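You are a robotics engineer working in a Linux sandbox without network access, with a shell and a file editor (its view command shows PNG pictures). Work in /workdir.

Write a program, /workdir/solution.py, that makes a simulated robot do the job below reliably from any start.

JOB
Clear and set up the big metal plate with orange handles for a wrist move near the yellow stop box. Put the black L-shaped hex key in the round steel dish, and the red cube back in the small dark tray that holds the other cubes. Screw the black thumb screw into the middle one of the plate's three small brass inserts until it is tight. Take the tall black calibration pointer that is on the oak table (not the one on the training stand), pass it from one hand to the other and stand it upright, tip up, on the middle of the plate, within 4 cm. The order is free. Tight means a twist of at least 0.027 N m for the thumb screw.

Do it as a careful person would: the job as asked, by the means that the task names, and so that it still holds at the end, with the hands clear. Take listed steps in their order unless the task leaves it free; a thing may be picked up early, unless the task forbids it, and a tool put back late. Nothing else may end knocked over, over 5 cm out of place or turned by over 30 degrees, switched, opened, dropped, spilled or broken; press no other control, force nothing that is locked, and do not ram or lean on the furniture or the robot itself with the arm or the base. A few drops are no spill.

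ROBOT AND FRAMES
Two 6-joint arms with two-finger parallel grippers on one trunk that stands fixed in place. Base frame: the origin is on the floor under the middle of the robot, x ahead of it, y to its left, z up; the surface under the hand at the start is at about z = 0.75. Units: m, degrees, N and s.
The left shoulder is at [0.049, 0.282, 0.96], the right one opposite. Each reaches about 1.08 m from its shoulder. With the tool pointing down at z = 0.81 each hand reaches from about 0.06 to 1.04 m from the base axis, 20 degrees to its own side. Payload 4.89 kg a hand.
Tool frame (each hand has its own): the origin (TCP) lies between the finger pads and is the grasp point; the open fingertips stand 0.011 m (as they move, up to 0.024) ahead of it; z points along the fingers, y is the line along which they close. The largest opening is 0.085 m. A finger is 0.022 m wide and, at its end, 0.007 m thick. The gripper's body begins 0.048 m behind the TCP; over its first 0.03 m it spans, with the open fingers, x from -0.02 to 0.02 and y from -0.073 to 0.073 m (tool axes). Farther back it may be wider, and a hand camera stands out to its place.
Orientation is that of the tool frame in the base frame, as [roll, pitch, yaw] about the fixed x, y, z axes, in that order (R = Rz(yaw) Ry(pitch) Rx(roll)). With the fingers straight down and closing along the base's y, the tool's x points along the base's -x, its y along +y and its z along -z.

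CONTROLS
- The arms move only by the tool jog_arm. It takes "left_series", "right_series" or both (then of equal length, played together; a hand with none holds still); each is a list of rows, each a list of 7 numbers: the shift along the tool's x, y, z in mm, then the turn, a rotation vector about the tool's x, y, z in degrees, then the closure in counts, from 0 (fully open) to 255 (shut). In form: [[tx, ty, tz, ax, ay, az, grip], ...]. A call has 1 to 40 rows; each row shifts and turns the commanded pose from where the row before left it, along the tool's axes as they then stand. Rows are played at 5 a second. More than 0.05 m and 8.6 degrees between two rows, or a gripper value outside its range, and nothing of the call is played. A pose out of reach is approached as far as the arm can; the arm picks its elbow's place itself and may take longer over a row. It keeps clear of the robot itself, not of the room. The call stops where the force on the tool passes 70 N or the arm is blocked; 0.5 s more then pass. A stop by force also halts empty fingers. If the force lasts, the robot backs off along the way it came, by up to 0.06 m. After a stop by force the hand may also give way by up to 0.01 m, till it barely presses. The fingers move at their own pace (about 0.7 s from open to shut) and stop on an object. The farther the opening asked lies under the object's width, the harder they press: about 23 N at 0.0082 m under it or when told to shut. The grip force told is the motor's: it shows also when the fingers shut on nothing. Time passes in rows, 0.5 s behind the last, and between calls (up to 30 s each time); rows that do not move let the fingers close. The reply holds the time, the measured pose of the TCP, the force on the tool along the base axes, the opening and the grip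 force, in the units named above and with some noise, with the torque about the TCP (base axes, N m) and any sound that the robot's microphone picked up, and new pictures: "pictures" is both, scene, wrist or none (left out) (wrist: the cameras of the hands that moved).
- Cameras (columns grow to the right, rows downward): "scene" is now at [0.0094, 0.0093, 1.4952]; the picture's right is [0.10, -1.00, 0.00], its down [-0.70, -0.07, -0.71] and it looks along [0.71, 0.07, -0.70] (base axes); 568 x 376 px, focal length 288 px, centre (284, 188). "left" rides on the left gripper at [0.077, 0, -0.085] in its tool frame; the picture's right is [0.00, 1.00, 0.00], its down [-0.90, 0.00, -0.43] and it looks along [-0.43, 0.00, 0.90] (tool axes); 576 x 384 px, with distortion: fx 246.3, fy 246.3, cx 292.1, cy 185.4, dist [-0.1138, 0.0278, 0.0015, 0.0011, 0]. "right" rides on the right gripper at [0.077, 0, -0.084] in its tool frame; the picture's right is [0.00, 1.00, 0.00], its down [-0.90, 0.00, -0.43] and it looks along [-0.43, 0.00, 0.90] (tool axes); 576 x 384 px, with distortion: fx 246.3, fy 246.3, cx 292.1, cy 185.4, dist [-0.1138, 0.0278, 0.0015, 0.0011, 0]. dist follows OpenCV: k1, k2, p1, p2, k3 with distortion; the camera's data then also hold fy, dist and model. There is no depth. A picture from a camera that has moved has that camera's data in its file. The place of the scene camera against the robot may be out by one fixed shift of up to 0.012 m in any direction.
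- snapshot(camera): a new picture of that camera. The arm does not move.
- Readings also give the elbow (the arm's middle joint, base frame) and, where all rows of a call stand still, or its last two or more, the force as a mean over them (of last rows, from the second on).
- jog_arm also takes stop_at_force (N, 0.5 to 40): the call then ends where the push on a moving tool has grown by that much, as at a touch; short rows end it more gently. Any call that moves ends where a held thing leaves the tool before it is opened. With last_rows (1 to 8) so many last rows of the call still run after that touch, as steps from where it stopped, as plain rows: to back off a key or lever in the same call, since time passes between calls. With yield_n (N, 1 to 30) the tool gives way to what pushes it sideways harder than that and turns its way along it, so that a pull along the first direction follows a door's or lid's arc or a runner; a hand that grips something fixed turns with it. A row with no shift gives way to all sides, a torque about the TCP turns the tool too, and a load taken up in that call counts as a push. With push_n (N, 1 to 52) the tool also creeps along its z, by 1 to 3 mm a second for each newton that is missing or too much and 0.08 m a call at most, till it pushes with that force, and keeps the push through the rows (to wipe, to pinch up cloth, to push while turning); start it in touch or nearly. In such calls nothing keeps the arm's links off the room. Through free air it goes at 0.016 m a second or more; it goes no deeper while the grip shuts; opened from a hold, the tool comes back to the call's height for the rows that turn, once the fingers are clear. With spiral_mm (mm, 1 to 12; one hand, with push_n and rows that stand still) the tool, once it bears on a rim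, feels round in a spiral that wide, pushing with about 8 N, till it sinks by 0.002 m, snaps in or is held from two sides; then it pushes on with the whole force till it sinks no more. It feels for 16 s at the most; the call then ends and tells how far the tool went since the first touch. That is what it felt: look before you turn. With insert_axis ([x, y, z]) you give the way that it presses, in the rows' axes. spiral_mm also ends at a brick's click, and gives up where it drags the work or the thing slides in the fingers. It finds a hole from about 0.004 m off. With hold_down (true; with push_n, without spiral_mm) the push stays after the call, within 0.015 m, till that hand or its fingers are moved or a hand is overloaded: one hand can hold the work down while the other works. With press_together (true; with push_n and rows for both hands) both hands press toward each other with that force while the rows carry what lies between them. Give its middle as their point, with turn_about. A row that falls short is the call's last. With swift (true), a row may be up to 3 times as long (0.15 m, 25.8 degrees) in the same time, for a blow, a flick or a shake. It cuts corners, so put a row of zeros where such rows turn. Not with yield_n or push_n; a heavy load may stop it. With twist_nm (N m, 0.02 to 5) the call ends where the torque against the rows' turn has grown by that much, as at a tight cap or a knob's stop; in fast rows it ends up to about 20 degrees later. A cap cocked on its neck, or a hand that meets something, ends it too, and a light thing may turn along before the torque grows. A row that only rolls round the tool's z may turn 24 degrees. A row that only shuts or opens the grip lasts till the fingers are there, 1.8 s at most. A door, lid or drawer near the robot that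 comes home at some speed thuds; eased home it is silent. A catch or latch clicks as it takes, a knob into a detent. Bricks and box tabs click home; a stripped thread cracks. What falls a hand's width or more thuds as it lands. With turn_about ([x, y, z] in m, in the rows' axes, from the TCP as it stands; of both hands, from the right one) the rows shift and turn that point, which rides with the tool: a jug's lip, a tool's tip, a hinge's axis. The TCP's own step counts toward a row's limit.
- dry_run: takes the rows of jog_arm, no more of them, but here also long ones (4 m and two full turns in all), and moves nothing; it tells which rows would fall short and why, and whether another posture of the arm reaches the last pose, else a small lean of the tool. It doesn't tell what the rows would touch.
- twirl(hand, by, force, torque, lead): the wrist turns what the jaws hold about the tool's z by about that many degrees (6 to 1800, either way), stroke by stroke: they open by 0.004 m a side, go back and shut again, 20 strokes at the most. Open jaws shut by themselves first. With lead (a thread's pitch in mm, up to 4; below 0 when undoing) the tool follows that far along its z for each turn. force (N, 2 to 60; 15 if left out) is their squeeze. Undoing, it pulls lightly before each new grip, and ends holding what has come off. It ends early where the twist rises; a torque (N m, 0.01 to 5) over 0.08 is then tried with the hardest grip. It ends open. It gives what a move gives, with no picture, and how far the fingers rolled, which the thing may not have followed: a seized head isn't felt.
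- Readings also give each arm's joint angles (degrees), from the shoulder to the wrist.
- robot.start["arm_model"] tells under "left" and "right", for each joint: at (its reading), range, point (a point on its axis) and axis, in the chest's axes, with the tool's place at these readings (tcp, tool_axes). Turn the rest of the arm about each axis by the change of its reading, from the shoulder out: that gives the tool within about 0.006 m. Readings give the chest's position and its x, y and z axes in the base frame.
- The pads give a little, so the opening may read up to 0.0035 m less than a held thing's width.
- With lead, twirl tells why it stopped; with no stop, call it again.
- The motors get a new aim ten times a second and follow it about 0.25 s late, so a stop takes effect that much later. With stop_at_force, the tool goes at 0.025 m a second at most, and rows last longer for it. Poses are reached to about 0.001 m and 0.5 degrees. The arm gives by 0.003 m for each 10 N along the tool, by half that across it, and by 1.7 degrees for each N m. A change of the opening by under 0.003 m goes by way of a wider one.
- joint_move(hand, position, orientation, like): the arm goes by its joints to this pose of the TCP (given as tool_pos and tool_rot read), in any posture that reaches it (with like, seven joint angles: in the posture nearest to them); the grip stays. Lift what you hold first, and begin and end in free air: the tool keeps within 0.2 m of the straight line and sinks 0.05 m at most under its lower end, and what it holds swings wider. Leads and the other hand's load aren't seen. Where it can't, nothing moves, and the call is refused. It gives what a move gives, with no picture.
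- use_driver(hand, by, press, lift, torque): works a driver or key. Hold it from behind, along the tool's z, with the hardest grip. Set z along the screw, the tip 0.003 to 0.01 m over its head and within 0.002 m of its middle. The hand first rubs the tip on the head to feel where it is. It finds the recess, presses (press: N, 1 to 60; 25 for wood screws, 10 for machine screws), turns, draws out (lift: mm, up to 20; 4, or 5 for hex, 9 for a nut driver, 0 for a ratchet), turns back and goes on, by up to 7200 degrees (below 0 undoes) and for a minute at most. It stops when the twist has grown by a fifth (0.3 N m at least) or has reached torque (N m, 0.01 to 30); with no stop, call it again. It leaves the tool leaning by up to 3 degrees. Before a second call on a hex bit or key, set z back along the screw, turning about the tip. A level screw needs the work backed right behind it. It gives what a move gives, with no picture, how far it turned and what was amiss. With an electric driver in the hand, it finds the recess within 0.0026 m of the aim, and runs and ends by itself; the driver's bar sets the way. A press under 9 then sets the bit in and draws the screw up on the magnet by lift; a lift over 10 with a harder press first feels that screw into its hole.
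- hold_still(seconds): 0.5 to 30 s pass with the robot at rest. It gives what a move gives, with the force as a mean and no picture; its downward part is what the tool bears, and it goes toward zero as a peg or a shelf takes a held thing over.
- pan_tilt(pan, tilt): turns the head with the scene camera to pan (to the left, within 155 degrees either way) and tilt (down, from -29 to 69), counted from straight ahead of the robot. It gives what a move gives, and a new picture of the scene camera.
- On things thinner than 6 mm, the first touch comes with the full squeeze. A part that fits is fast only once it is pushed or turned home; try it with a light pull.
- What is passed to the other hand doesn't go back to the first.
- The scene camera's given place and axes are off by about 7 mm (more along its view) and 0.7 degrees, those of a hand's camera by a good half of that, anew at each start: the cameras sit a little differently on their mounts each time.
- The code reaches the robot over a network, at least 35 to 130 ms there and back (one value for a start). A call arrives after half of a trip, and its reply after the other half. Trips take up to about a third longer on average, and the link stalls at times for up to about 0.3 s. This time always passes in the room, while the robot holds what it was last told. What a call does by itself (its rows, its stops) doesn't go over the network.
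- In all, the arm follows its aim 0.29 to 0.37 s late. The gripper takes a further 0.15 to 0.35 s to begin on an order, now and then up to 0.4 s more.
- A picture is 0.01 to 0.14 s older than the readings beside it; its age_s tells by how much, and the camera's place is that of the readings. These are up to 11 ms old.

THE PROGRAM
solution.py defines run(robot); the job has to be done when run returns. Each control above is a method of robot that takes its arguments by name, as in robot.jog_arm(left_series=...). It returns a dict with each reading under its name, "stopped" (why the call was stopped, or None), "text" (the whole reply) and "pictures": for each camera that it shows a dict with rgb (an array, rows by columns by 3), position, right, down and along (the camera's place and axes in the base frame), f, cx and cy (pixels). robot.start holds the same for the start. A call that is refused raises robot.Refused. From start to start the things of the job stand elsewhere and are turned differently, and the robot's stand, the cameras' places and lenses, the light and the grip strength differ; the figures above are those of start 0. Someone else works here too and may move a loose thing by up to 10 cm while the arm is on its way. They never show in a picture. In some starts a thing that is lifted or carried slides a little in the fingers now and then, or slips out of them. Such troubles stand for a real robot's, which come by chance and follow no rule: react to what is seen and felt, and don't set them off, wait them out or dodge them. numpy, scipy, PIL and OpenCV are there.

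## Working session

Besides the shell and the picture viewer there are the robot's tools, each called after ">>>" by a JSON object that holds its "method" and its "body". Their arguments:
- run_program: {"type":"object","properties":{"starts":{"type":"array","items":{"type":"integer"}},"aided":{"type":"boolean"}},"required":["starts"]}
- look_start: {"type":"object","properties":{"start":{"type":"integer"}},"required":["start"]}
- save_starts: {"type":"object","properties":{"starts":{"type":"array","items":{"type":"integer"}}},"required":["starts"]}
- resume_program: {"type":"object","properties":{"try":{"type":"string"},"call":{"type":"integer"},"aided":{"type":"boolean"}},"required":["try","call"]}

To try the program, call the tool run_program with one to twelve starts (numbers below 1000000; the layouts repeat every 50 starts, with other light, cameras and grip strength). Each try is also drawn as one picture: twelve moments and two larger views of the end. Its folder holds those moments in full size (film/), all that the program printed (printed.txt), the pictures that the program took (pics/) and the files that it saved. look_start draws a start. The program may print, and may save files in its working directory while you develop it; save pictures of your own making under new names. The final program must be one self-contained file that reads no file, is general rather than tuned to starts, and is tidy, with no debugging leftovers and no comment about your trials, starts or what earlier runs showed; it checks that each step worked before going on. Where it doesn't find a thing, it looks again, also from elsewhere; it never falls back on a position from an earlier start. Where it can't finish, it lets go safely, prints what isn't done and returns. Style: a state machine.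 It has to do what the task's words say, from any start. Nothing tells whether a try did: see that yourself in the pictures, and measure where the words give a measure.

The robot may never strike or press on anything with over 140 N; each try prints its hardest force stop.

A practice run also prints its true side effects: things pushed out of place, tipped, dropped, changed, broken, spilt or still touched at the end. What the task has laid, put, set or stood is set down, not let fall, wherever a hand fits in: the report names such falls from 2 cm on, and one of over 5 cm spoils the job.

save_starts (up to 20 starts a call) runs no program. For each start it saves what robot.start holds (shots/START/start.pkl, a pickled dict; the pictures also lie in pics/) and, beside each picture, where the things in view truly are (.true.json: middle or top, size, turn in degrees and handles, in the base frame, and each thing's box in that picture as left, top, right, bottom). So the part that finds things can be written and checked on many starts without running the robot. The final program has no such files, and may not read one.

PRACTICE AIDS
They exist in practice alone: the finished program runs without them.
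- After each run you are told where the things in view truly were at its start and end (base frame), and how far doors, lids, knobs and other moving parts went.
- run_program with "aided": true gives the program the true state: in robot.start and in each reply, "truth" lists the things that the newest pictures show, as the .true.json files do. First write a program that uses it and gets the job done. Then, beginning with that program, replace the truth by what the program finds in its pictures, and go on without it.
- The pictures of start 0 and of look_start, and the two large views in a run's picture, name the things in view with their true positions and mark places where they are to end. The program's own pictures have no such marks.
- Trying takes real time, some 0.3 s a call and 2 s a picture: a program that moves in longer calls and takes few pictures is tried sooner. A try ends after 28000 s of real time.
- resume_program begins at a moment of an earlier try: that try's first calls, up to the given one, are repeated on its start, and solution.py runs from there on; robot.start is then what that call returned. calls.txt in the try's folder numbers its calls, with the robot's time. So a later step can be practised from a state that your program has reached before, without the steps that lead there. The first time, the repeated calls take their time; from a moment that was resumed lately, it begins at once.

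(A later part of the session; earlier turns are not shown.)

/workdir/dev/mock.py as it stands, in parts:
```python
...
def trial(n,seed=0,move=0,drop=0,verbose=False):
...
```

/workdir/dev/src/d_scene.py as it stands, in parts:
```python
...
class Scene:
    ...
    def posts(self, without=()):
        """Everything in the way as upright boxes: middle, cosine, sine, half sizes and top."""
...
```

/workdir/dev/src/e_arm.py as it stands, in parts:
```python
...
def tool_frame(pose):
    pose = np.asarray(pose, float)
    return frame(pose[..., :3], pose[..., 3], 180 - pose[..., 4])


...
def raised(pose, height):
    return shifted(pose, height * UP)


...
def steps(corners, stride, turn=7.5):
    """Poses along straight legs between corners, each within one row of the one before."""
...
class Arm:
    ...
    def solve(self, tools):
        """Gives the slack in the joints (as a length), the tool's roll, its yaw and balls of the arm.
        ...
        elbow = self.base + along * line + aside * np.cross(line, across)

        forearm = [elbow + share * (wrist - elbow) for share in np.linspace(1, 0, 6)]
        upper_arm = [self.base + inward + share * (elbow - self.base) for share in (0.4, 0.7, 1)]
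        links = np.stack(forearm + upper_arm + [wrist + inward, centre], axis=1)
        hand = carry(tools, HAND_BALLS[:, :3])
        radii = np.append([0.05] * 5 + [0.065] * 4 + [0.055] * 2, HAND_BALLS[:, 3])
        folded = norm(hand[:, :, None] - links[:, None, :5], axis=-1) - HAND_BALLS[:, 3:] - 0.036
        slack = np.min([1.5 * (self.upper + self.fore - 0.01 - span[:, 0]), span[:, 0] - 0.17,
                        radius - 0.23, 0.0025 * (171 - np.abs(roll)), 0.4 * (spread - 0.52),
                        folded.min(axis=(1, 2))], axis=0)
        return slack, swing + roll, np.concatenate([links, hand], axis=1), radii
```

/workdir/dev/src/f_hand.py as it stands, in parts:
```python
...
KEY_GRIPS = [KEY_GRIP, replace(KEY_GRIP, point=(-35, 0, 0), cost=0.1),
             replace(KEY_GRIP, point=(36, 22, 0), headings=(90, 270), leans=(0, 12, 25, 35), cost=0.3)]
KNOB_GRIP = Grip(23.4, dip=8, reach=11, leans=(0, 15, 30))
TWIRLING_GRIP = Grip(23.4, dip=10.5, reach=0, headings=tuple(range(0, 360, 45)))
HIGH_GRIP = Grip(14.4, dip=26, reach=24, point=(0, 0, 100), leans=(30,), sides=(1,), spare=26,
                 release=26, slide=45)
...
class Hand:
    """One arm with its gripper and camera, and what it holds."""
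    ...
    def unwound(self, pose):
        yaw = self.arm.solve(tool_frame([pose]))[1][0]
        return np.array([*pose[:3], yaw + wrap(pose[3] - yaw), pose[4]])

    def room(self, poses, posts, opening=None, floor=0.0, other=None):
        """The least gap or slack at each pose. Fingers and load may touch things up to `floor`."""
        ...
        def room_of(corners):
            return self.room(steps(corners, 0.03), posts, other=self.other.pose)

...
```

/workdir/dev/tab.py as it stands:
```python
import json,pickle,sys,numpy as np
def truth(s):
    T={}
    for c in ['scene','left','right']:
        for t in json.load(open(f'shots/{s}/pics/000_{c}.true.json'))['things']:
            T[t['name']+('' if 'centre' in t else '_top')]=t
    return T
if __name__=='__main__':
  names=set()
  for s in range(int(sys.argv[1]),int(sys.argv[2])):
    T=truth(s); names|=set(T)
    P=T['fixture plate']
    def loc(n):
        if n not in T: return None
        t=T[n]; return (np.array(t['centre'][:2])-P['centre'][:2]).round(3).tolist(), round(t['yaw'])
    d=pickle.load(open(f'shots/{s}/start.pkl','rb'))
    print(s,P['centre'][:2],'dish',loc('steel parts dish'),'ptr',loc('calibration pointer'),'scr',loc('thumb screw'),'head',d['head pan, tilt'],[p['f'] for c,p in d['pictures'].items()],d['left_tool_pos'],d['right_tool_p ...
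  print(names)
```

```bash
cd /workdir/dev; sed -i 's/HIGH_GRIP = Grip(14.4, dip=26, reach=24, point=(0, 0, 100), leans=(30,)/HIGH_GRIP = Grip(14.4, dip=25, reach=24, point=(0, 0, 100), leans=(42,)/; s/leans=(0, 12, 25, 35), cost=0.3/leans=(0, 12, 25, 35), cost=1/' src/f_hand.py; sed -i 's/slack = np.min(\[1.5 \*/slack = np.min([2.5 */' src/e_arm.py
(python3 mock.py 20 35 1 0 > o1.txt &  python3 mock.py 35 50 1 0 > o2.txt; wait); cat o1.txt o2.txt | cut -c1-330
```

```text
0 20 t=600 calls=199 pics=42 cpu=16 r:x key 90/0 | >80/0 | l: cube 0/0 | >0/-0 | r:inter -60/-55 | l:inter -90/42 | >-90/-55 | >-80/42 | l:screw -60/0 | >-60/0 | l:screw -45/0 | All done.
1 21 t=608 calls=201 pics=42 cpu=16 r:x key 76/-12 | >60/-12 | l: cube -7/0 | >-0/-0 | l:inter 22/-55 | r:inter 70/42 | >70/-55 | >60/42 | l:screw -35/0 | >-40/-0 | l:screw -45/0 | All done.
2 22 t=640 calls=224 pics=47 cpu=17 r:x key -0/25* | >180/25 | r:x key 90/12 | >80/12 | l: cube 0/12 | >0/12 | r:inter 50/-55 | l:inter -110/42 | >-110/-55 | >-80/42 | l:screw -40/0 | >-40/0 | l:screw -45/0 | All done.
3 23 t=604 calls=201 pics=42 cpu=18 r:x key 46/-12 | >60/-12 | l: cube -53/0 | >-90/0 | l:inter 26/-55 | r:inter 90/42 | >90/-55 | >80/42 | l:screw -42/0 | >-40/-0 | l:screw -45/0 | All done.
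4 24 t=596 calls=199 pics=42 cpu=21 cal left 4 | r:x key 90/0 | >-60/0 | l: cube 0/0 | >0/0 | r:inter -110/-55 | l:inter -110/42 | >-110/-55 | >-100/42 | l:screw -80/15 | >-100/15 | r:screw 45/0 | All done.
5 25 t=1075 calls=488 pics=103 cpu=22 l:x key -12/25* | >-0/25 | l:x key -90/12 | >-90/12 | l:x key -90/12 | >-90/12 | l:x key -90/12 | >-90/12 | l:x key -90/12 | >-90/12 | l:x key -90/12 | >-90/12 | l:x key -90/12 | >-90/12 | l:x key -90/12 | >-90/12 | l:x key -90/12 | >-90/12 | l:x key -90/12 | >-90/12 | l:x key -90/12 | >-90/
6 26 t=601 calls=198 pics=42 cpu=25 r:x key 90/12 | >80/12 | r: cube -0/0 | >-0/0 | FIND: no room for the right arm to travel | FIND: no room for the right arm to travel | FIND: no room for the right arm to travel | FIND: no room for the right arm to travel | FIND: no room for the right arm to travel | FIND: no room for the righ
7 27 t=185 calls=88 pics=23 cpu=112 r:x key 44/0 | >60/-0 | r: cube 14/12 | >180/12 | FIND: no room for the right arm to travel | FIND: no room for the right arm to travel | FIND: no room for the right arm to travel | FIND: no room for the right arm to travel | FIND: no room for the right arm to travel | FIND: no room for the ri
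8 28 t=612 calls=200 pics=42 cpu=19 r:x key 90/0* | >60/0 | l: cube 0/12 | >0/12 | l:inter 90/-55 | r:inter 90/42 | >90/-55 | >80/42 | l:screw -40/0 | >-40/0 | l:screw -45/0 | All done.
9 29 t=612 calls=201 pics=42 cpu=16 r:x key 7/0 | >-0/0 | l: cube 7/12 | >-0/12 | r:inter -68/-55 | l:inter -70/42 | >-70/-55 | >-60/42 | l:screw -52/0 | >-60/0 | l:screw -45/0 | All done.
10 30 t=606 calls=201 pics=42 cpu=16 r:x key 90/0 | >80/0 | l: cube 0/0 | >0/-0 | l:inter -0/-55 | r:inter 70/42 | >70/-55 | >60/42 | l:screw -40/0 | >-40/-0 | l:screw -45/0 | All done.
11 31 t=607 calls=200 pics=42 cpu=17 r:x key 62/12 | >60/12 | l: cube -76/0 | >-90/-0 | r:inter 4/-55 | l:inter -70/42 | >-70/-55 | >-80/42 | l:screw -48/0 | >-40/0 | r:screw 45/0 | All done.
12 32 t=606 calls=199 pics=42 cpu=13 r:x key 90/0 | >80/0 | l: cube -0/0 | >-0/-0 | r:inter 10/-55 | l:inter -70/42 | >-70/-55 | >-60/42 | l:screw -40/0 | >-40/0 | l:screw -45/0 | All done.
13 33 t=600 calls=201 pics=42 cpu=16 r:x key -33/-0 | >-40/0 | l: cube -51/0 | >-90/0 | l:inter 18/-55 | r:inter 110/42 | >110/-55 | >80/42 | l:screw -47/0 | >-40/-0 | l:screw -45/0 | All done.
14 34 t=609 calls=201 pics=42 cpu=16 r:x key 90/0 | >80/0 | l: cube 0/0 | >-0/0 | l:inter 60/-55 | r:inter 70/42 | >70/-55 | >60/42 | l:screw -40/15 | >-40/15 | l:screw -45/0 | All done.
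15 35 t=606 calls=200 pics=42 cpu=18 r:x key -23/-0 | >0/0 | l: cube 0/24 | >0/24 | r:inter -10/-55 | l:inter -70/42 | >-70/-55 | >-80/42 | l:screw 12/-15 | >40/-15 | l:screw -45/0 | All done.
16 36 t=581 calls=196 pics=42 cpu=10 r:x key 90/0 | >80/0 | l: cube 0/0 | >0/-0 | l:inter 40/-55 | r:inter 70/42 | >70/-55 | >60/42 | r:screw 60/15 | >60/15 | r:screw 45/0 | All done.
17 37 t=594 calls=201 pics=42 cpu=15 r:x key 25/-12 | >20/-12 | l: cube -18/0 | >-0/0 | l:inter 82/-55 | r:inter 70/42 | >70/-55 | >80/42 | l:screw -34/0 | >-40/-0 | l:screw -45/0 | All done.
18 38 t=604 calls=199 pics=42 cpu=16 r:x key 90/25 | >80/25 | l: cube 0/12 | >0/12 | l:inter 20/-55 | r:inter 90/42 | >90/-55 | >60/42 | l:screw -40/0 | >-40/0 | l:screw -45/0 | All done.
19 39 t=610 calls=201 pics=42 cpu=19 r:x key 49/0 | >60/-0 | l: cube 15/12 | >0/12 | r:inter 67/-55 | l:inter -110/42 | >-110/-55 | >-60/42 | l:screw -41/0 | >-40/0 | l:screw -45/0 | All done.
0 40 t=607 calls=199 pics=42 cpu=17 r:x key 90/-12 | >180/-12 | l: cube -0/24 | >-0/24 | r:inter 20/-55 | l:inter -90/42 | >-90/-55 | >-80/42 | l:screw -40/0 | >-40/0 | l:screw -45/0 | All done.
1 41 t=619 calls=201 pics=42 cpu=18 r:x key 45/-12* | >60/-12 | r: cube 36/12 | >180/12 | r:inter -70/-55 | l:inter -90/42 | >-90/-55 | >-80/42 | l:screw -58/15 | >-60/15 | l:screw -45/0 | All done.
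2 42 t=601 calls=201 pics=42 cpu=14 r:x key 90/0 | >80/0 | l: cube 0/12 | >0/12 | r:inter 40/-55 | l:inter -110/42 | >-110/-55 | >-80/42 | l:screw -40/0 | >-40/0 | l:screw -45/0 | All done.
3 43 t=609 calls=201 pics=42 cpu=16 r:x key 7/12 | >-0/12 | l: cube -9/0 | >0/-0 | r:inter 1/-55 | l:inter -70/42 | >-70/-55 | >-80/42 | l:screw -29/0 | >-20/0 | l:screw -45/0 | All done.
4 44 t=604 calls=199 pics=42 cpu=19 cal left 4 | r:x key 90/0 | >-60/0 | l: cube 0/12 | >0/12 | r:inter 20/-55 | l:inter -110/42 | >-110/-55 | >-100/42 | l:screw -100/30 | >-100/30 | r:screw 45/0 | All done.
5 45 t=598 calls=199 pics=42 cpu=13 r:x key 95/0 | >120/0 | l: cube 11/0 | >0/-0 | l:inter 62/-55 | r:inter 110/42 | >110/-55 | >40/42 | l:screw -53/0 | >-60/-0 | l:screw -45/0 | All done.
6 46 t=640 calls=221 pics=47 cpu=15 r:x key 0/25* | >45/25 | r:x key -45/0 | >-60/0 | r: cube -0/12 | >180/12 | r:inter -0/-55 | l:inter -70/42 | >-70/-55 | >-60/42 | l:screw -60/0 | >-60/0 | l:screw -45/0 | All done.
7 47 t=605 calls=200 pics=42 cpu=14 r:x key -13/-0 | >0/0 | l: cube -65/12 | >-90/12 | r:inter 5/-55 | l:inter -70/42 | >-70/-55 | >-60/42 | l:screw -75/30 | >-80/30 | l:screw -45/0 | All done.
8 48 t=602 calls=200 pics=42 cpu=15 r:x key 90/0 | >20/0 | l: cube 0/0 | >0/-0 | r:inter -0/-55 | l:inter -70/42 | >-70/-55 | >-60/42 | l:screw -40/0 | >-40/0 | l:screw -45/0 | All done.
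9 49 t=614 calls=201 pics=42 cpu=15 r:x key -39/-0 | >-40/0 | l: cube 5/0 | >0/-0 | r:inter 25/-55 | l:inter -70/42 | >-70/-55 | >-60/42 | l:screw -37/0 | >-40/0 | l:screw -45/0 | All done.
```

```bash
cd /workdir/dev; cat > t1.py <<'EOF'
from mock import *
import mock,builtins
tr=Hand.travel
def t2(self,goal,*a,**k):
    try: return tr(self,goal,*a,**k)
    except Setback:
        g=self.unwound(goal); builtins.print(self.side,self.pose,g)
        for G in (g,raised(self.pose,.1)):
            P=[self.pose]+steps([self.pose,G],.03); sl,yaw,b,r=self.arm.solve(tool_frame(P)); builtins.print((sl*1000).round(),'\n',(self.room(P,self.scene.posts([self.held]),other=self.other.pose)*1000).round())
        sys.exit()
Hand.travel=t2
n=int(sys.argv[1]); trial(n%20,n,1,float(sys.argv[2]))
EOF
for i in 26 27; do python3 t1.py $i 0| cut -c1-250; done
```

```text
right [  0.667   0.196   0.958 -41.628   0.   ] [  0.464   0.055   1.028 -36.279   0.   ]
[ 39.  98. 114. 114. 114. 114. 114. 114. 114. 114.] 
 [ 19.   4. -11.  -1.   9.   1.  -7.   9.  24.  40.]
[ 39.  19.  -3. -26. -51.] 
 [ 19.  19.  -3. -26. -51.]
6 26 t=191 calls=91 pics=25 cpu=13 r:x key 90/12 | >80/12 | r: cube -0/0 | >-0/0
right [  0.609   0.225   0.903 180.     12.   ] [ 0.38 -0.52  1.1   0.    0.  ]
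[ 26.  85.  99. 112. 124. 124. 124. 124. 124. 123. 123. 122. 122. 121. 121. 120. 119. 117. 116. 114. 113. 113. 112. 111. 111. 106. 105. 105.] 
 [20. 10. -0. -2. 11. 22. 16. 18. 33. 47. 59. 71. 80. 88. 93. 94. 94. 93. 91. 84. 74. 63. 51. 38. 26. 15.  7.  3.]
[ 26.  10.  -8. -28. -50.] 
 [ 20.  10.  -8. -28. -50.]
7 27 t=185 calls=88 pics=23 cpu=13 r:x key 44/0 | >60/-0 | r: cube 14/12 | >180/12
```

```bash
cd /workdir/dev; cat > t1.py <<'EOF'
from mock import *
import mock,builtins
ch=cheapest
def c2(options,room_of,purpose,least=0.001):
    try: return ch(options,room_of,purpose,least)
    except Setback:
        if 'travel' not in purpose: raise
        R=sorted([(room_of(o).min(),c,o) for c,o in options],key=lambda x:-x[0]); builtins.print('least',least)
        for r,c,o in R[:2]: builtins.print(r,c,np.array(o),(room_of(o)*1000).round())
        J=sys._getframe(1).f_locals['self']; builtins.print([(t.name,t.position) for t in J.scene.things])
        sys.exit()
mock.cheapest=c2
n=int(sys.argv[1]); trial(n%20,n,1,float(sys.argv[2]))
EOF
for i in 26 27; do python3 t1.py $i 0| cut -c1-350; done
```

```text
least 0.004
0.0028162276744842507 0.18 [[  0.667   0.196   0.958 -41.628   0.   ]
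 [  0.648   0.139   1.085 -41.628   0.   ]
 [  0.487  -0.001   1.085 -36.279   0.   ]
 [  0.464   0.055   1.028 -36.279   0.   ]] [16. 12.  9.  6.  4.  3. 15. 11.  4. 18. 33. 47. 61. 55. 48. 40.]
0.0028162276744842507 0.19999999999999998 [[  0.667   0.196   0.958 -41.628   0.   ]
 [  0.648   0.139   1.085 -41.628   0.   ]
 [  0.648   0.139   1.085 -36.279   0.   ]
 [  0.487  -0.001   1.085 -36.279   0.   ]
 [  0.464   0.055   1.028 -36.279   0.   ]] [16. 12.  9.  6.  4.  4.  3. 15. 11.  4. 18. 33. 47. 61. 55. 48. 40.]
[('plate', array([ 0.957, -0.01 ,  0.75 ])), ('dish', array([ 0.403, -0.347,  0.75 ])), ('tray', array([0.612, 0.185, 0.75 ])), ('hex key', array([ 0.385, -0.354,  0.767])), ('red cube', array([0.633, 0.226, 0.768])), ('thumb screw', array([0.536, 0.085, 0.772])), ('pointer', array([0.428, 0.081, 0.75 ]))]
6 26 t=191 calls=91 pics=25 cpu=14 r:x key 90/12 | >80/12 | r: cube -0/0 | >-0/0
least 0.00177873635292053
-0.0001432025432586692 0.315 [[  0.609   0.225   0.903 180.     12.   ]
 [  0.586   0.077   1.175 180.     12.   ]
 [  0.443  -0.384   1.175   0.      0.   ]
 [  0.38   -0.52    1.1     0.      0.   ]] [17. 14. 10.  7.  5.  3.  1. -0.  0.  3.  5. 20. 32. 15. 28. 41. 51. 61. 69. 77. 83. 88. 92. 94. 94. 94. 94. 93. 93. 91. 88. 84. 79. 74. 68. 62. 52. 41. 30. 20. 10.  3.]
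-0.0001432025432586692 0.335 [[  0.609   0.225   0.903 180.     12.   ]
 [  0.586   0.077   1.175 180.     12.   ]
 [  0.586   0.077   1.175   0.      0.   ]
 [  0.443  -0.384   1.175   0.      0.   ]
 [  0.38   -0.52    1.1     0.      0.   ]] [17. 14. 10.  7.  5.  3.  1. -0.  0.  3.  5.  9. 14. 17. 21. 24. 26. 28. 23. 18. 14. 10.  7.  5.  4.  3.  3.  3.  4.  5.  7.  9. 11. 13. 16. 18.  5. 22. 37. 50. 62. 73.
 81. 88. 93. 95. 94. 93. 92. 88. 81. 72. 62. 52. 41. 30. 20. 10.  3.]
[('plate', array([ 0.907, -0.01 ,  0.75 ])), ('dish', array([ 0.386, -0.352,  0.75 ])), ('tray', array([0.562, 0.185, 0.75 ])), ('hex key', array([ 0.405, -0.352,  0.767])), ('red cube', array([0.583, 0.225, 0.768])), ('thumb screw', array([0.46 , 0.049, 0.772])), ('pointer', array([ 0.253, -0.013,  0.75 ]))]
7 27 t=185 calls=88 pics=23 cpu=16 r:x key 44/0 | >60/-0 | r: cube 14/12 | >180/12
```

```bash
cd /workdir; ls; ls dev dev/src; wc -l dev/src/*; cat dev/build.py
```

```text
dev
pics
runs
shots
solution.py
start0
dev:
base.py
build.py
crop.py
dbg.py
e1.py
e2.py
e3.py
e4.py
e5.py
e6.py
e7.py
geo.py
kin.py
logview.py
m.png
m1.png
m2.png
mock.py
mosaic.py
o1.txt
o2.txt
src
t1.py
t2.py
t_head.py
t_ik.py
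t_wrist.py
tab.py
vt.py

dev/src:
a_geometry.py
b_shapes.py
c_vision.py
d_scene.py
e_arm.py
f_hand.py
g_job.py
  104 dev/src/a_geometry.py
  113 dev/src/b_shapes.py
  233 dev/src/c_vision.py
  110 dev/src/d_scene.py
  117 dev/src/e_arm.py
  279 dev/src/f_hand.py
  510 dev/src/g_job.py
 1466 total
import sys,glob
src=[open(f).read().rstrip('\n') for f in sorted(glob.glob('/workdir/dev/src/[a-z]_*.py'))]
text='\n\n\n'.join(src)+'\n'
if len(sys.argv)>1:
    text+='\n\n'+open('/workdir/dev/harness.py').read().replace('OPTIONS = {}','OPTIONS = dict('+', '.join(sys.argv[2:])+')')
open('/workdir/solution.py','w').write(text)
print(text.count('\n'),'lines')
```

```bash
cd /workdir; cat dev/src/a_geometry.py dev/src/b_shapes.py
```

```text
"""Clears the fixture plate and sets it up for a wrist move.

The hex key goes into the dish, the red cube into the tray, the pointer from hand to hand onto
the middle of the plate and the thumb screw into the middle insert. Things are found by fitting
their known shapes to the pictures, and moves are checked against a model of arms and table.
Lengths are in metres and angles in degrees, except that shapes are drawn up in millimetres.
"""
import enum
import itertools
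from dataclasses import dataclass, replace

import cv2
import numpy as np
from scipy import ndimage
from scipy.optimize import least_squares
from scipy.spatial.distance import cdist
from scipy.spatial.transform import Rotation


class Setback(Exception):
    """A step did not work out; the state machine recovers and tries again."""


# ------------------------------------------------------------------------------------ geometry

UP = np.array([0.0, 0.0, 1.0])
norm, inverse = np.linalg.norm, np.linalg.inv


def frame(position=(0, 0, 0), yaw=0.0, pitch=0.0, roll=0.0):
    """Rigid transform as a 4 x 4 matrix; arrays of arguments give a stack of them."""
    angles = np.stack(np.broadcast_arrays(roll, pitch, yaw), axis=-1)
    result = np.tile(np.eye(4), angles.shape[:-1] + (1, 1))
    result[..., :3, :3] = Rotation.from_euler("xyz", angles, degrees=True).as_matrix()
    result[..., :3, 3] = position
    return result


def carry(transform, points):
    """Points of a frame, expressed in that frame's parent."""
    points = np.asarray(points, float)
    if transform.ndim == 2:
        return points @ transform[:3, :3].T + transform[:3, 3]
    return points @ transform[:, :3, :3].transpose(0, 2, 1) + transform[:, None, :3, 3]


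def wrap(angle):
    return (angle + 180) % 360 - 180


def heading(vector):
    return np.degrees(np.arctan2(vector[1], vector[0]))


def compass(yaw):
    """Level unit vector with this heading."""
    return np.array([np.cos(np.radians(yaw)), np.sin(np.radians(yaw)), 0.0])


def grid(xs, ys):
    return np.stack(np.meshgrid(xs, ys, indexing="ij"), axis=-1).reshape(-1, 2)


def box(xs, ys, zs):
    return np.array(list(itertools.product(xs, ys, zs))) / 1000


def rod(start, end, radius, end_radius=None, sides=20):
    """Corners of a prism or cone between two points."""
    start, end = np.array(start, float), np.array(end, float)
    axis = (end - start) / norm(end - start)
    first = np.cross(axis, UP) if abs(axis[2]) < 0.9 else np.array([1.0, 0.0, 0.0])
    angles = np.arange(sides) * 2 * np.pi / sides
    ring = np.outer(np.cos(angles), first) + np.outer(np.sin(angles), np.cross(axis, first))
    return np.vstack([start + radius * ring, end + (end_radius or radius) * ring]) / 1000


def border(flat_parts, parts, spacing, gap):
    """Samples the outline that convex parts have together in a flat picture of them.

    Gives the points on the parts, their outward normals in the picture and their parts' numbers.
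    """
    flat_parts = [flat.astype(np.float32) for flat in flat_parts]
    hulls = [cv2.convexHull(flat, returnPoints=False)[:, 0] for flat in flat_parts]
    points, normals, owners = [], [], []
    for number, (part, flat, hull) in enumerate(zip(parts, flat_parts, hulls)):
        ring = np.append(hull, hull[0])
        sides = np.diff(flat[ring], axis=0)
        way = np.append(0, np.cumsum(norm(sides, axis=1)))
        count = int(np.clip(way[-1] / spacing, 12, 90))
        at = (np.arange(count) + 0.5) * way[-1] / count
        side = sides[np.searchsorted(way, at) - 1]
        normal = side[:, ::-1] * [1, -1] / norm(side, axis=1, keepdims=True)
        both = np.hstack([part, flat])[ring]
        samples = np.column_stack([np.interp(at, way, column) for column in both.T])
        others = [flat_parts[i][hulls[i]] for i in range(len(parts)) if i != number]
        free = [all(cv2.pointPolygonTest(other, tuple(spot), False) < 0 for other in others)
                for spot in samples[:, 3:] + gap * normal]
        points.append(samples[free, :3])
        normals.append(normal[free])
        owners.append(np.full(sum(free), number))
    return np.vstack(points), np.vstack(normals), np.concatenate(owners)


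# -------------------------------------------------------------------------------------- things

TABLE_TOP = 0.75
PLATE_HEIGHT = 0.032
PLATE_HALF = np.array([0.249, 0.398])
INSERT_ROW = np.array([-0.178, -0.063, PLATE_HEIGHT])   # the middle insert, in the plate's frame
INSERT_SPACING = 0.08
DISH_FLOOR, DISH_RADIUS = 0.014, 0.074
TRAY_FLOOR, TRAY_INNER_HALF = 0.003, np.array([0.039, 0.058])
CUBE_SIDE = 0.03
SCREWED_IN_HEIGHT = 0.022


class Thing:
    """A rigid thing made of convex parts, and where it was last seen.

    `seen` are the parts that stand out in `tint`, `solid` those that a hand can run into.
    `stances` names the ways it can rest, each as (pitch, roll, yaws that look different).
    `sure` is the least score of a fit that counts as a sighting.
    """

    def __init__(self, name, tint, seen, solid=None, stances=None, sure=0.62):
        self.name, self.tint, self.seen, self.sure = name, tint, seen, sure
        self.solid = solid or seen
        self.stances = stances or {"upright": (0, 0, [0])}
        self.pose, self.stance = None, "upright"
        self.middle = np.zeros(3)   # the point of it that is put on a goal

    @property
    def position(self):
        return self.pose[:3, 3]

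    def resting(self, stance):
        """Its pose when it rests in this stance at the origin."""
        pitch, roll, _ = self.stances[stance]
        tipped = frame(pitch=pitch, roll=roll)
        return frame(-carry(tipped, np.vstack(self.solid))[:, 2].min() * UP) @ tipped

    def parts(self):
        return [] if self.pose is None else [carry(self.pose, part) for part in self.solid]

    def bonus(self, view, pose, stance):
        """Evidence for a stance that the outline does not give."""
        return 0.0


class Screw(Thing):
    """Only the knob is dark; the glint of the steel collar tells which way the shank points."""

    def bonus(self, view, pose, stance):
        spot = carry(pose, [0, 0, 0.0065 if stance == "upright" else -0.0135])
        if view.scale(spot) < 700:
            return 0.0 if stance == self.stance else -0.15
        disc = view.project(spot) + grid(*[np.linspace(-1, 1, 7)] * 2) * 0.0045 * view.scale(spot)
        levels = view.sample(view.tints["dark"], disc)
        glint = min(1.0, 3 * levels.std() / (levels.mean() + 20)) if np.isfinite(levels).all() else 0
        return 0.25 * (0.3 - glint if stance == "upright" else glint - 0.7)


def make_things():
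    def turns(span, step):
        return np.arange(0, span, step)

    corners = list(itertools.product((-237, 237), (-229, 229)))
    handles = [box((x - 11, x + 11), np.add(y, ys), zs) for x, y in corners
               for ys, zs in [((-58, 58), (57, 71)), ((-67, -48), (32, 62)), ((48, 67), (32, 62))]]
    posts = [box((x - 11, x + 11), (y - 68, y + 68), (32, 71)) for x, y in corners]
    stop_box = box((-208, -136), (171, 243), (62, 96))
    plate = Thing("plate", "vivid", [stop_box] + handles,
                  [box((-249, 249), (-398, 398), (0, 32)), box((-208, -136), (171, 259), (32, 100)),
                   rod((-172, 207, 96), (-172, 207, 132), 22)] + posts,
                  {"upright": (0, 0, turns(360, 2))}, sure=0.4)
    wall = [carry(frame(yaw=yaw), box((62, 75), (-19, 19), (0, 42))) for yaw in turns(360, 30)]
    dish = Thing("dish", "steel", [rod((0, 0, 41), (0, 0, 42), 75.3, sides=48)], wall)
    tray = Thing("tray", "dark", [box((-42, 42), (-61, 61), (0, 16))],
                 [box((-42, 42), (-61, 61), (0, 16)), box((-35, 35), (-54, 54), (3, 33))],
                 {"upright": (0, 0, turns(180, 6))})
    arms = [rod((-56, 0, 0), (28, 0, 0), 2.9, sides=6), rod((36, 8, 0), (36, 33, 0), 2.9, sides=6)]
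    bend = np.vstack([arms[0][6:], arms[1][:6], rod((33, 2, 0), (34, 3, 0), 2.9, sides=6)])
    key = Thing("hex key", "dark", arms + [bend], None,
                {"upright": (0, 0, turns(360, 5)), "flipped": (0, 180, turns(360, 5))})
    key.middle = np.array([-0.01, 0.0165, 0])
    cube = Thing("red cube", "red", [box(*[(-15, 15)] * 3)], None,
                 {"upright": (0, 0, turns(90, 15))})
    knob = rod((0, 0, -6.5), (0, 0, 6.5), 11.7)
    screw = Screw("thumb screw", "dark", [knob],
                  [knob, rod((0, 0, -15), (0, 0, -6.5), 6), rod((0, 0, -22.5), (0, 0, -15), 2)],
                  {"upright": (0, 0, [0]), "head down": (180, 0, [0]),
                   "lying": (90, 0, turns(360, 20))})
    stem = np.vstack([rod((0, 0, 6), (0, 0, 122), 7.2), rod((0, 0, 122), (0, 0, 137), 7.2, 1)])
    pointer = Thing("pointer", "dark", [box((-28, 28), (-28, 28), (0, 6)), stem], None,
                    {"upright": (0, 0, turns(90, 10)), "lying": (100.5, 0, turns(360, 5))})
    return plate, dish, tray, key, cube, screw, pointer


def finger_reach(opening):
    """How far the fingertips stand ahead of the TCP."""
    return np.interp(opening, [0.02, 0.031, 0.052, 0.07, 0.085], [24, 23.3, 20.5, 16, 11]) / 1000


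def finger_parts(opening):
    """Pads, fingers and links of a gripper as six-sided solids in the tool frame."""
    inner, tip = 500 * opening, 1000 * finger_reach(opening)
    sections = [[(11, inner, inner + 6.5, tip), (11, inner, inner + 6.5, tip - 6)],
                [(11, inner, inner + 12.5, tip - 6), (12, inner, inner + 18, tip - 38)],
                [(16, inner, inner + 22, tip - 42), (20, 6 + inner / 5, 58 + inner / 3, -66)]]
    return [np.vstack([box((-x, x), (side * near, side * far), [z]) for x, near, far, z in pair])
            for side in (1, -1) for pair in sections]


PALM = box((-22, 22), (-36, 36), (-80, -58))
```

```bash
cd /workdir; cat dev/src/c_vision.py dev/src/d_scene.py
```

```text
# -------------------------------------------------------------------------------------- vision

def camera_pose(picture):
    pose = np.eye(4)
    pose[:3] = np.column_stack([picture[key] for key in ("right", "down", "along", "position")])
    return pose


class View:
    """A picture without its lens distortion. In each of its tints one kind of thing is dark."""

    def __init__(self, picture, pose, covers=()):
        self.lens = np.array([[picture["f"], 0, picture["cx"]],
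                              [0, picture.get("fy", picture["f"]), picture["cy"]], [0, 0, 1.0]])
        rgb = np.ascontiguousarray(picture["rgb"][..., :3])
        if picture.get("dist") is not None:
            rgb = cv2.undistort(rgb, self.lens, np.array(picture["dist"], float))
        self.covers = list(covers)
        self.stand_at(pose)
        self.rgb = cv2.GaussianBlur(rgb.astype(np.float32), (0, 0), 0.6)
        red, green, blue = (self.rgb + 8).transpose(2, 0, 1)
        pale = (self.rgb.min(axis=2) + 8) / (self.rgb.max(axis=2) + 8)
        self.tints = {"dark": red,
                      "red": np.clip(np.maximum(green, blue) / red, 0.3, 0.75) - 0.2,
                      "vivid": np.minimum(pale, 0.45),
                      "steel": np.clip((red - blue) / (red + 20), 0.15, 0.4)}

    def stand_at(self, pose):
        self.pose, self.matrix = pose, self.lens @ inverse(pose)[:3]

    def project(self, points):
        image = np.asarray(points) @ self.matrix[:, :3].T + self.matrix[:, 3]
        return image[..., :2] / np.maximum(image[..., 2:], 0.01)

    def scale(self, point):
        """Pixels to a metre at this point."""
        return self.lens[0, 0] / norm(point - self.pose[:3, 3])

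    def masked(self, image, covers=()):
        """A copy of an image with NaN where the fingers or other known parts are in the way."""
        hidden = np.zeros(image.shape, np.uint8)
        for part in self.covers + list(covers):
            if (part @ self.matrix[2, :3] + self.matrix[2, 3]).max() > 0.01:
                hull = cv2.convexHull(np.round(self.project(part)).astype(np.int32))
                cv2.fillConvexPoly(hidden, hull, 1)
        return np.where(cv2.dilate(hidden, np.ones((5, 5), np.uint8)), np.nan, image)

    @staticmethod
    def sample(image, pixels, order=1):
        return ndimage.map_coordinates(image, np.moveaxis(pixels[..., ::-1], -1, 0), order=order,
                                       cval=np.nan)


def contrast(inner, outer):
    """1 where the inside is at most half as bright as the outside, 0 where they are alike."""
    return np.clip(2 * (outer - inner) / outer, -0.5, 1)


def search(view, image, thing, spots):
    """Rough poses of a thing that rests on one of the ground spots, the likeliest first."""
    guesses = []
    for stance, (_, _, yaws) in thing.stances.items():
        rest = thing.resting(stance)
        parts = [carry(rest, part) for part in thing.seen]
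        anchor = parts[0].mean(axis=0)
        halves = np.array([min(cv2.minAreaRect(1000 * part[:, :2].astype(np.float32))[1]) / 2000
                           for part in parts])
        centres = spots + anchor[2] * UP
        middle = view.sample(image, view.project(centres), 0)
        centres, middle = centres[np.isfinite(middle)], middle[np.isfinite(middle)]
        if not len(centres):
            continue
        gap = (2.5 / view.scale(np.median(centres, axis=0)) + 0.002
               + 0.3 * min(np.ptp(parts[0][:, 2]), 0.03))
        ring = np.array([compass(yaw) for yaw in range(0, 360, 45)]) * (1.5 * halves[0] + gap)
        around = view.sample(image, view.project(centres[:, None] + ring), 0)
        promise = np.nan_to_num(contrast(middle[:, None], around), nan=0.5).mean(axis=1)
        centres = centres[np.argsort(-promise)[:min((promise > 0.3).sum(), 60000 // len(yaws))]]

        points, normals, owners = border([1000 * part[:, :2] for part in parts], parts, 15, 4)
        points[:, 2] = [parts[owner][:, 2].mean() for owner in owners]
        outward = np.pad(normals, ((0, 0), (0, 1)))
        probes = np.stack([points - outward * np.minimum(halves[owners], gap)[:, None],
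                           points + outward * gap]) - anchor
        for yaw in yaws:
            places = centres[:, None, None] + carry(frame(yaw=yaw), probes)
            inner, outer = view.sample(image, view.project(places), 0).transpose(1, 0, 2)
            scores = np.nan_to_num(contrast(inner, outer), nan=0.3).mean(axis=1)
            guesses += [(scores[i], stance, centres[i], frame(centres[i], yaw) @ frame(-anchor) @ rest)
                        for i in np.argsort(-scores)[:12] if scores[i] > 0.35]
    chosen = []
    for _, stance, centre, pose in sorted(guesses, key=lambda guess: -guess[0]):
        rivals = [other for other in chosen if other[0] == stance]
        likeness = [pose[:3, :2].ravel() @ other[2][:3, :2].ravel()
                    for other in rivals if norm(centre - other[1]) < 0.025]
        if len(rivals) < 7 and len(likeness) < 3 and max(likeness, default=0) < 1.85:
            chosen.append((stance, centre, pose))
    return [(stance, pose) for stance, _, pose in chosen]


def edges(view, image, thing, pose, reach):
    """Outline points of a thing, and how far out and how strong the edge found at each is."""
    parts = [carry(pose, part) for part in thing.seen]
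    points, normals, owners = border([view.project(part) for part in parts], parts, 3, 2)
    steps = np.arange(-reach - 2.5, reach + 2.6, 0.5)
    pixels = view.project(points)
    profiles = view.sample(image, pixels[:, None] + steps[:, None] * normals[:, None])
    visible = np.isfinite(profiles[:, np.abs(steps) <= 3]).all(axis=1)
    windows = np.lib.stride_tricks.sliding_window_view(profiles[visible], 11, axis=1)
    steps = steps[5:-5]
    strength = np.nan_to_num(contrast(windows[..., :6].min(axis=2), windows[..., 5:].max(axis=2)))
    slope = np.nan_to_num(windows[..., 6] - windows[..., 4]).clip(0) * strength.clip(0) ** 2
    best = (slope * np.exp(-0.5 * (steps / reach) ** 2)).argmax(axis=1)
    weights = slope ** 2 * (np.abs(steps - steps[best, None]) <= 1) + 1e-12
    shifts = weights @ steps / weights.sum(axis=1)
    return (points[visible], normals[visible], owners[visible], shifts,
            strength[np.arange(len(best)), best].clip(0), visible.mean())


def fit(view, image, thing, pose, moved, slack=0.008, in_sight=0.85):
    """Slides a thing's outline onto the edges in the picture; gives the pose and a score.

    `moved(pose, change)` applies two shifts and a turn: the freedom that the thing has.
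    The score suffers where less than the share `in_sight` of the outline can be seen.
    """
    scale = view.scale(pose[:3, 3])
    for reach in np.round([max(3, slack * scale), max(3, slack * scale / 2), 3, 3]):
        points, normals, _, shifts, strength, _ = edges(view, image, thing, pose, reach)
        if len(points) < 8:
            return pose, 0.0
        own, before = carry(inverse(pose), points), view.project(points)
        units = np.diag([0.001, 0.001, 1.0])
        slopes = np.column_stack([((view.project(carry(moved(pose, unit), own)) - before) * normals)
                                  .sum(axis=1) for unit in units])
        change = np.zeros(3)
        for _ in range(6):
            weights = strength ** 2 / (1 + ((slopes @ change - shifts) / (reach / 3)) ** 2)
            change = np.linalg.solve(slopes.T * weights @ slopes + 0.03 * np.eye(3),
                                     slopes.T * weights @ shifts)
        pose = moved(pose, units @ change)
    points, _, owners, shifts, strength, share = edges(view, image, thing, pose, 3)
    if len(points) < 8:
        return pose, 0.0
    tolerance = 1.5 + scale * (0.0003 + 0.01 * np.ptp(np.vstack(thing.seen), axis=0).max())
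    agreement = strength * np.exp(-(shifts / tolerance) ** 2)
    each = [agreement[owners == owner].mean() for owner in set(owners) if (owners == owner).sum() > 7]
    score = 0.7 * agreement.mean() + 0.3 * min(each, default=agreement.mean())
    return pose, score * min(1.0, share / in_sight)


def slid_on_ground(pose, change):
    return frame(pose[:3, 3] + [change[0], change[1], 0], change[2]) @ frame(-pose[:3, 3]) @ pose


def brass_map(view, spots):
    """How much yellower than its surroundings the plate is at each spot of a patch."""
    red, _, blue = view.rgb.transpose(2, 0, 1)
    yellow = (red - blue) / (cv2.blur(red, (15, 15)) + 20)
    values = view.sample(view.masked(yellow), view.project(spots))
    return np.nan_to_num(values - np.median(values[np.isfinite(values)])) if np.isfinite(
        values).any() else np.zeros(values.shape)


def patch(centre, yaw, half, step):
    """Square of level points around a centre, as rows and columns."""
    offsets = np.arange(-half, half + step / 2, step)
    flat = np.pad(grid(offsets, offsets), ((0, 0), (0, 1)))
    return carry(frame(centre, yaw), flat).reshape(len(offsets), len(offsets), 3)


def colourfulness(view, centre):
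    """How strongly coloured the picture is about a point, from 0 to 1."""
    pixels = view.project(patch(centre, 0, 0.008, 0.002))
    vividness = (view.rgb.max(axis=2) - view.rgb.min(axis=2)) / (view.rgb.max(axis=2) + 30)
    return np.nan_to_num(view.sample(vividness, pixels), nan=0.3).mean()


def find_insert_row(view, plate):
    """The middle one of three brass rings in a row, near where the plate's pose puts it."""
    spots = patch(carry(plate, INSERT_ROW), heading(plate[:, 0]), 0.06, 0.002)
    rings = []
    for place in (-1, 0, 1):
        brass = ndimage.gaussian_filter(brass_map(view, spots + place * INSERT_SPACING * plate[:3, 1]), 1)
        spot = brass - ndimage.grey_opening(brass, 9)
        rings.append(ndimage.maximum_filter(spot, 5) if place else spot)
    score = np.min(rings, axis=0)
    return spots.reshape(-1, 3)[score.argmax()] if score.max() > 0.06 else None


def find_ring(view, guess):
    """Pixel of the dark bore of the brass ring near a point, or None."""
    spots = patch(guess, 0, 0.022, 0.0005)
    brass = brass_map(view, spots)
    blob = ndimage.gaussian_filter(brass, 5) - ndimage.gaussian_filter(brass, 12)
    blob[norm(spots - guess, axis=2) > 0.016] = 0
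    if blob.max() < 0.04:
        return None
    centre = spots.reshape(-1, 3)[blob.argmax()]
    light = view.sample(view.masked(view.tints["dark"]), view.project(spots))
    for radius in (0.0045, 0.004, 0.004):
        inside = norm(spots - centre, axis=2) < radius
        bore = (np.percentile(light[inside], 60) - light[inside]).clip(0)
        if not bore.max() > 0.15 * light[inside].max():
            return None
        centre = bore @ spots[inside] / bore.sum()
    return view.project(centre)


def adjust(sightings, names, row, yaw):
    """Solves for the hand cameras' mounts and the row of inserts from rings seen in many views.

    A sighting is (camera name, view, ring number, pixel). Gives each camera's correction, the middle
    insert, the plate's yaw and the sightings' errors in pixels.
    """
    def unpack(x):
        mounts = {name: frame(x[6 * i:6 * i + 3] * 0.004, *x[6 * i + 3:6 * i + 6] * 0.5)
                  for i, name in enumerate(names)}
        return mounts, row + x[-5:-2] * [0.02, 0.02, 0.001], yaw + 3 * x[-2], INSERT_SPACING + x[-1] * 0.002

    def errors(x):
        mounts, middle, turn, spacing = unpack(x)
        result = []
        for name, view, number, pixel in sightings:
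            point = middle + number * spacing * compass(turn + 90)
            image = view.lens @ carry(inverse(view.pose @ mounts[name]), point)
            result.append(image[:2] / image[2] - pixel)
        return np.array(result)

    best = least_squares(lambda x: np.append(errors(x) / 0.4, x), np.zeros(6 * len(names) + 5),
                         loss="soft_l1").x
    return *unpack(best)[:3], norm(errors(best), axis=1)


# --------------------------------------------------------------------------------------- scene

WORK_AREA = np.array([[-0.72, -0.66], [0.249, 0.398]])   # the plate and the table before it
BESIDE_WORK_AREA = [box((-260, 500), (-1400, -430), (0, 240)),
                    box((-800, -260), (-1400, -690), (0, 200))]
TRUNK = [box((-400, 165), (-600, 600), (0, 815)), box((-400, 100), (-130, 130), (0, 1700))]


class Scene:
    """What is known of the table and the things on it."""

    def __init__(self):
        self.things = make_things()
        self.plate, self.dish, self.tray, self.key, self.cube, self.screw, self.pointer = self.things

    @property
    def table(self):
        return TABLE_TOP if self.plate.pose is None else self.plate.position[2]

    @property
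    def insert(self):
        return carry(self.plate.pose, INSERT_ROW)

    @staticmethod
    def within(thing, spots, half):
        """Which spots lie in a rectangle, or a circle, about a thing's middle."""
        spots = np.atleast_2d(spots)[:, :2]
        if thing.pose is None:
            return np.zeros(len(spots), bool)
        local = (spots - thing.position[:2]) @ thing.pose[:2, :2]
        return (np.abs(local) < half).all(axis=1) if np.ndim(half) else norm(local, axis=1) < half

    def ground(self, spots):
        """The points of table, plate, dish or tray that lie under these spots."""
        heights = np.select([self.within(self.plate, spots, PLATE_HALF),
                             self.within(self.dish, spots, DISH_RADIUS),
                             self.within(self.tray, spots, TRAY_INNER_HALF)],
                            [PLATE_HEIGHT, DISH_FLOOR, TRAY_FLOOR], 0.0)
        return np.column_stack([np.atleast_2d(spots)[:, :2], self.table + heights])

    def in_work_area(self, spots):
        local = (spots[:, :2] - self.plate.position[:2]) @ self.plate.pose[:2, :2]
        beside = (local[:, 0] > -PLATE_HALF[0]) & (local[:, 1] < -PLATE_HALF[1])
        return ((local > WORK_AREA[0]) & (local < WORK_AREA[1])).all(axis=1) & ~beside

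    def places(self, thing, near, radius):
        """Ground spots on which to look for a thing."""
        step = 0.006 if thing in (self.plate, self.dish, self.tray) else 0.003
        offsets = np.arange(-radius, radius, step)
        spots = near[:2] + grid(offsets, offsets)
        if thing is not self.plate:
            spots = spots[self.in_work_area(spots)]
        if thing in (self.dish, self.tray):
            spots = spots[~self.within(self.plate, spots, PLATE_HALF + 0.03)]
        if thing in (self.plate, self.dish, self.tray):
            return np.column_stack([spots, np.full(len(spots), self.table)])
        return self.ground(spots)

    def image(self, view, thing):
        """A view in the thing's tint, without the other things that could be taken for it."""
        others = {self.plate: [], self.cube: [],
                  self.dish: [self.tray, self.pointer, self.screw, self.cube]}.get(
            thing, [self.tray, self.pointer, self.screw, self.key, self.cube])
        covers = [part for other in others if other is not thing for part in other.parts()]
        if thing is not self.plate:
            covers += self.plate.parts()[0 if thing is self.dish else 1:]
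        return view.masked(view.tints[thing.tint], covers)

    def spot(self, view, thing, near, radius):
        """Looks for a thing around a point of a view and notes its pose if it is there."""
        image, spots = self.image(view, thing), self.places(thing, near, radius)
        best = (thing.sure, None, None)
        for stance, guess in search(view, image, thing, spots) if len(spots) else []:
            pose, score = fit(view, image, thing, guess, slid_on_ground)
            score += thing.bonus(view, pose, stance)
            if score > best[0]:
                best = (score, stance, pose)
        self.score = best[0]
        if best[1]:
            _, thing.stance, thing.pose = best
        return bool(best[1])

    def track(self, view, thing):
        """Whether a thing is still about where it was; sharpens its pose if so."""
        pose, score = fit(view, self.image(view, thing), thing, thing.pose, slid_on_ground, 0.004, 0.4)
        self.score = score
        if score > thing.sure - 0.1:
            thing.pose = pose
        return score > thing.sure - 0.1

    def is_free(self, spot, thing):
        """Whether there is level ground all round a spot, with nothing but this thing near."""
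        ring = self.ground([spot + 0.06 * compass(yaw) for yaw in range(0, 360, 45)])
        posts = self.posts([thing])
        return np.ptp(ring[:, 2]) == 0 and gaps(spot, posts[posts[:, -1] > spot[2] + 0.002]) > 0.065

    def posts(self, without=()):
        """Everything in the way as upright boxes: middle, cosine, sine, half sizes and top."""
        parts = TRUNK + [box((0, 2000), (-2000, 2000), [1000 * self.table])]
        if self.plate.pose is not None:
            parts += [carry(self.plate.pose, part) for part in BESIDE_WORK_AREA]
        parts += [part for thing in self.things if thing not in without for part in thing.parts()]
        posts = []
        for part in parts:
            middle, size, angle = cv2.minAreaRect(1000 * part[:, :2].astype(np.float32))
            posts.append([*np.divide(middle, 1000), *compass(angle)[:2], *np.divide(size, 2000),
                          part[:, 2].max()])
        return np.array(posts)
```

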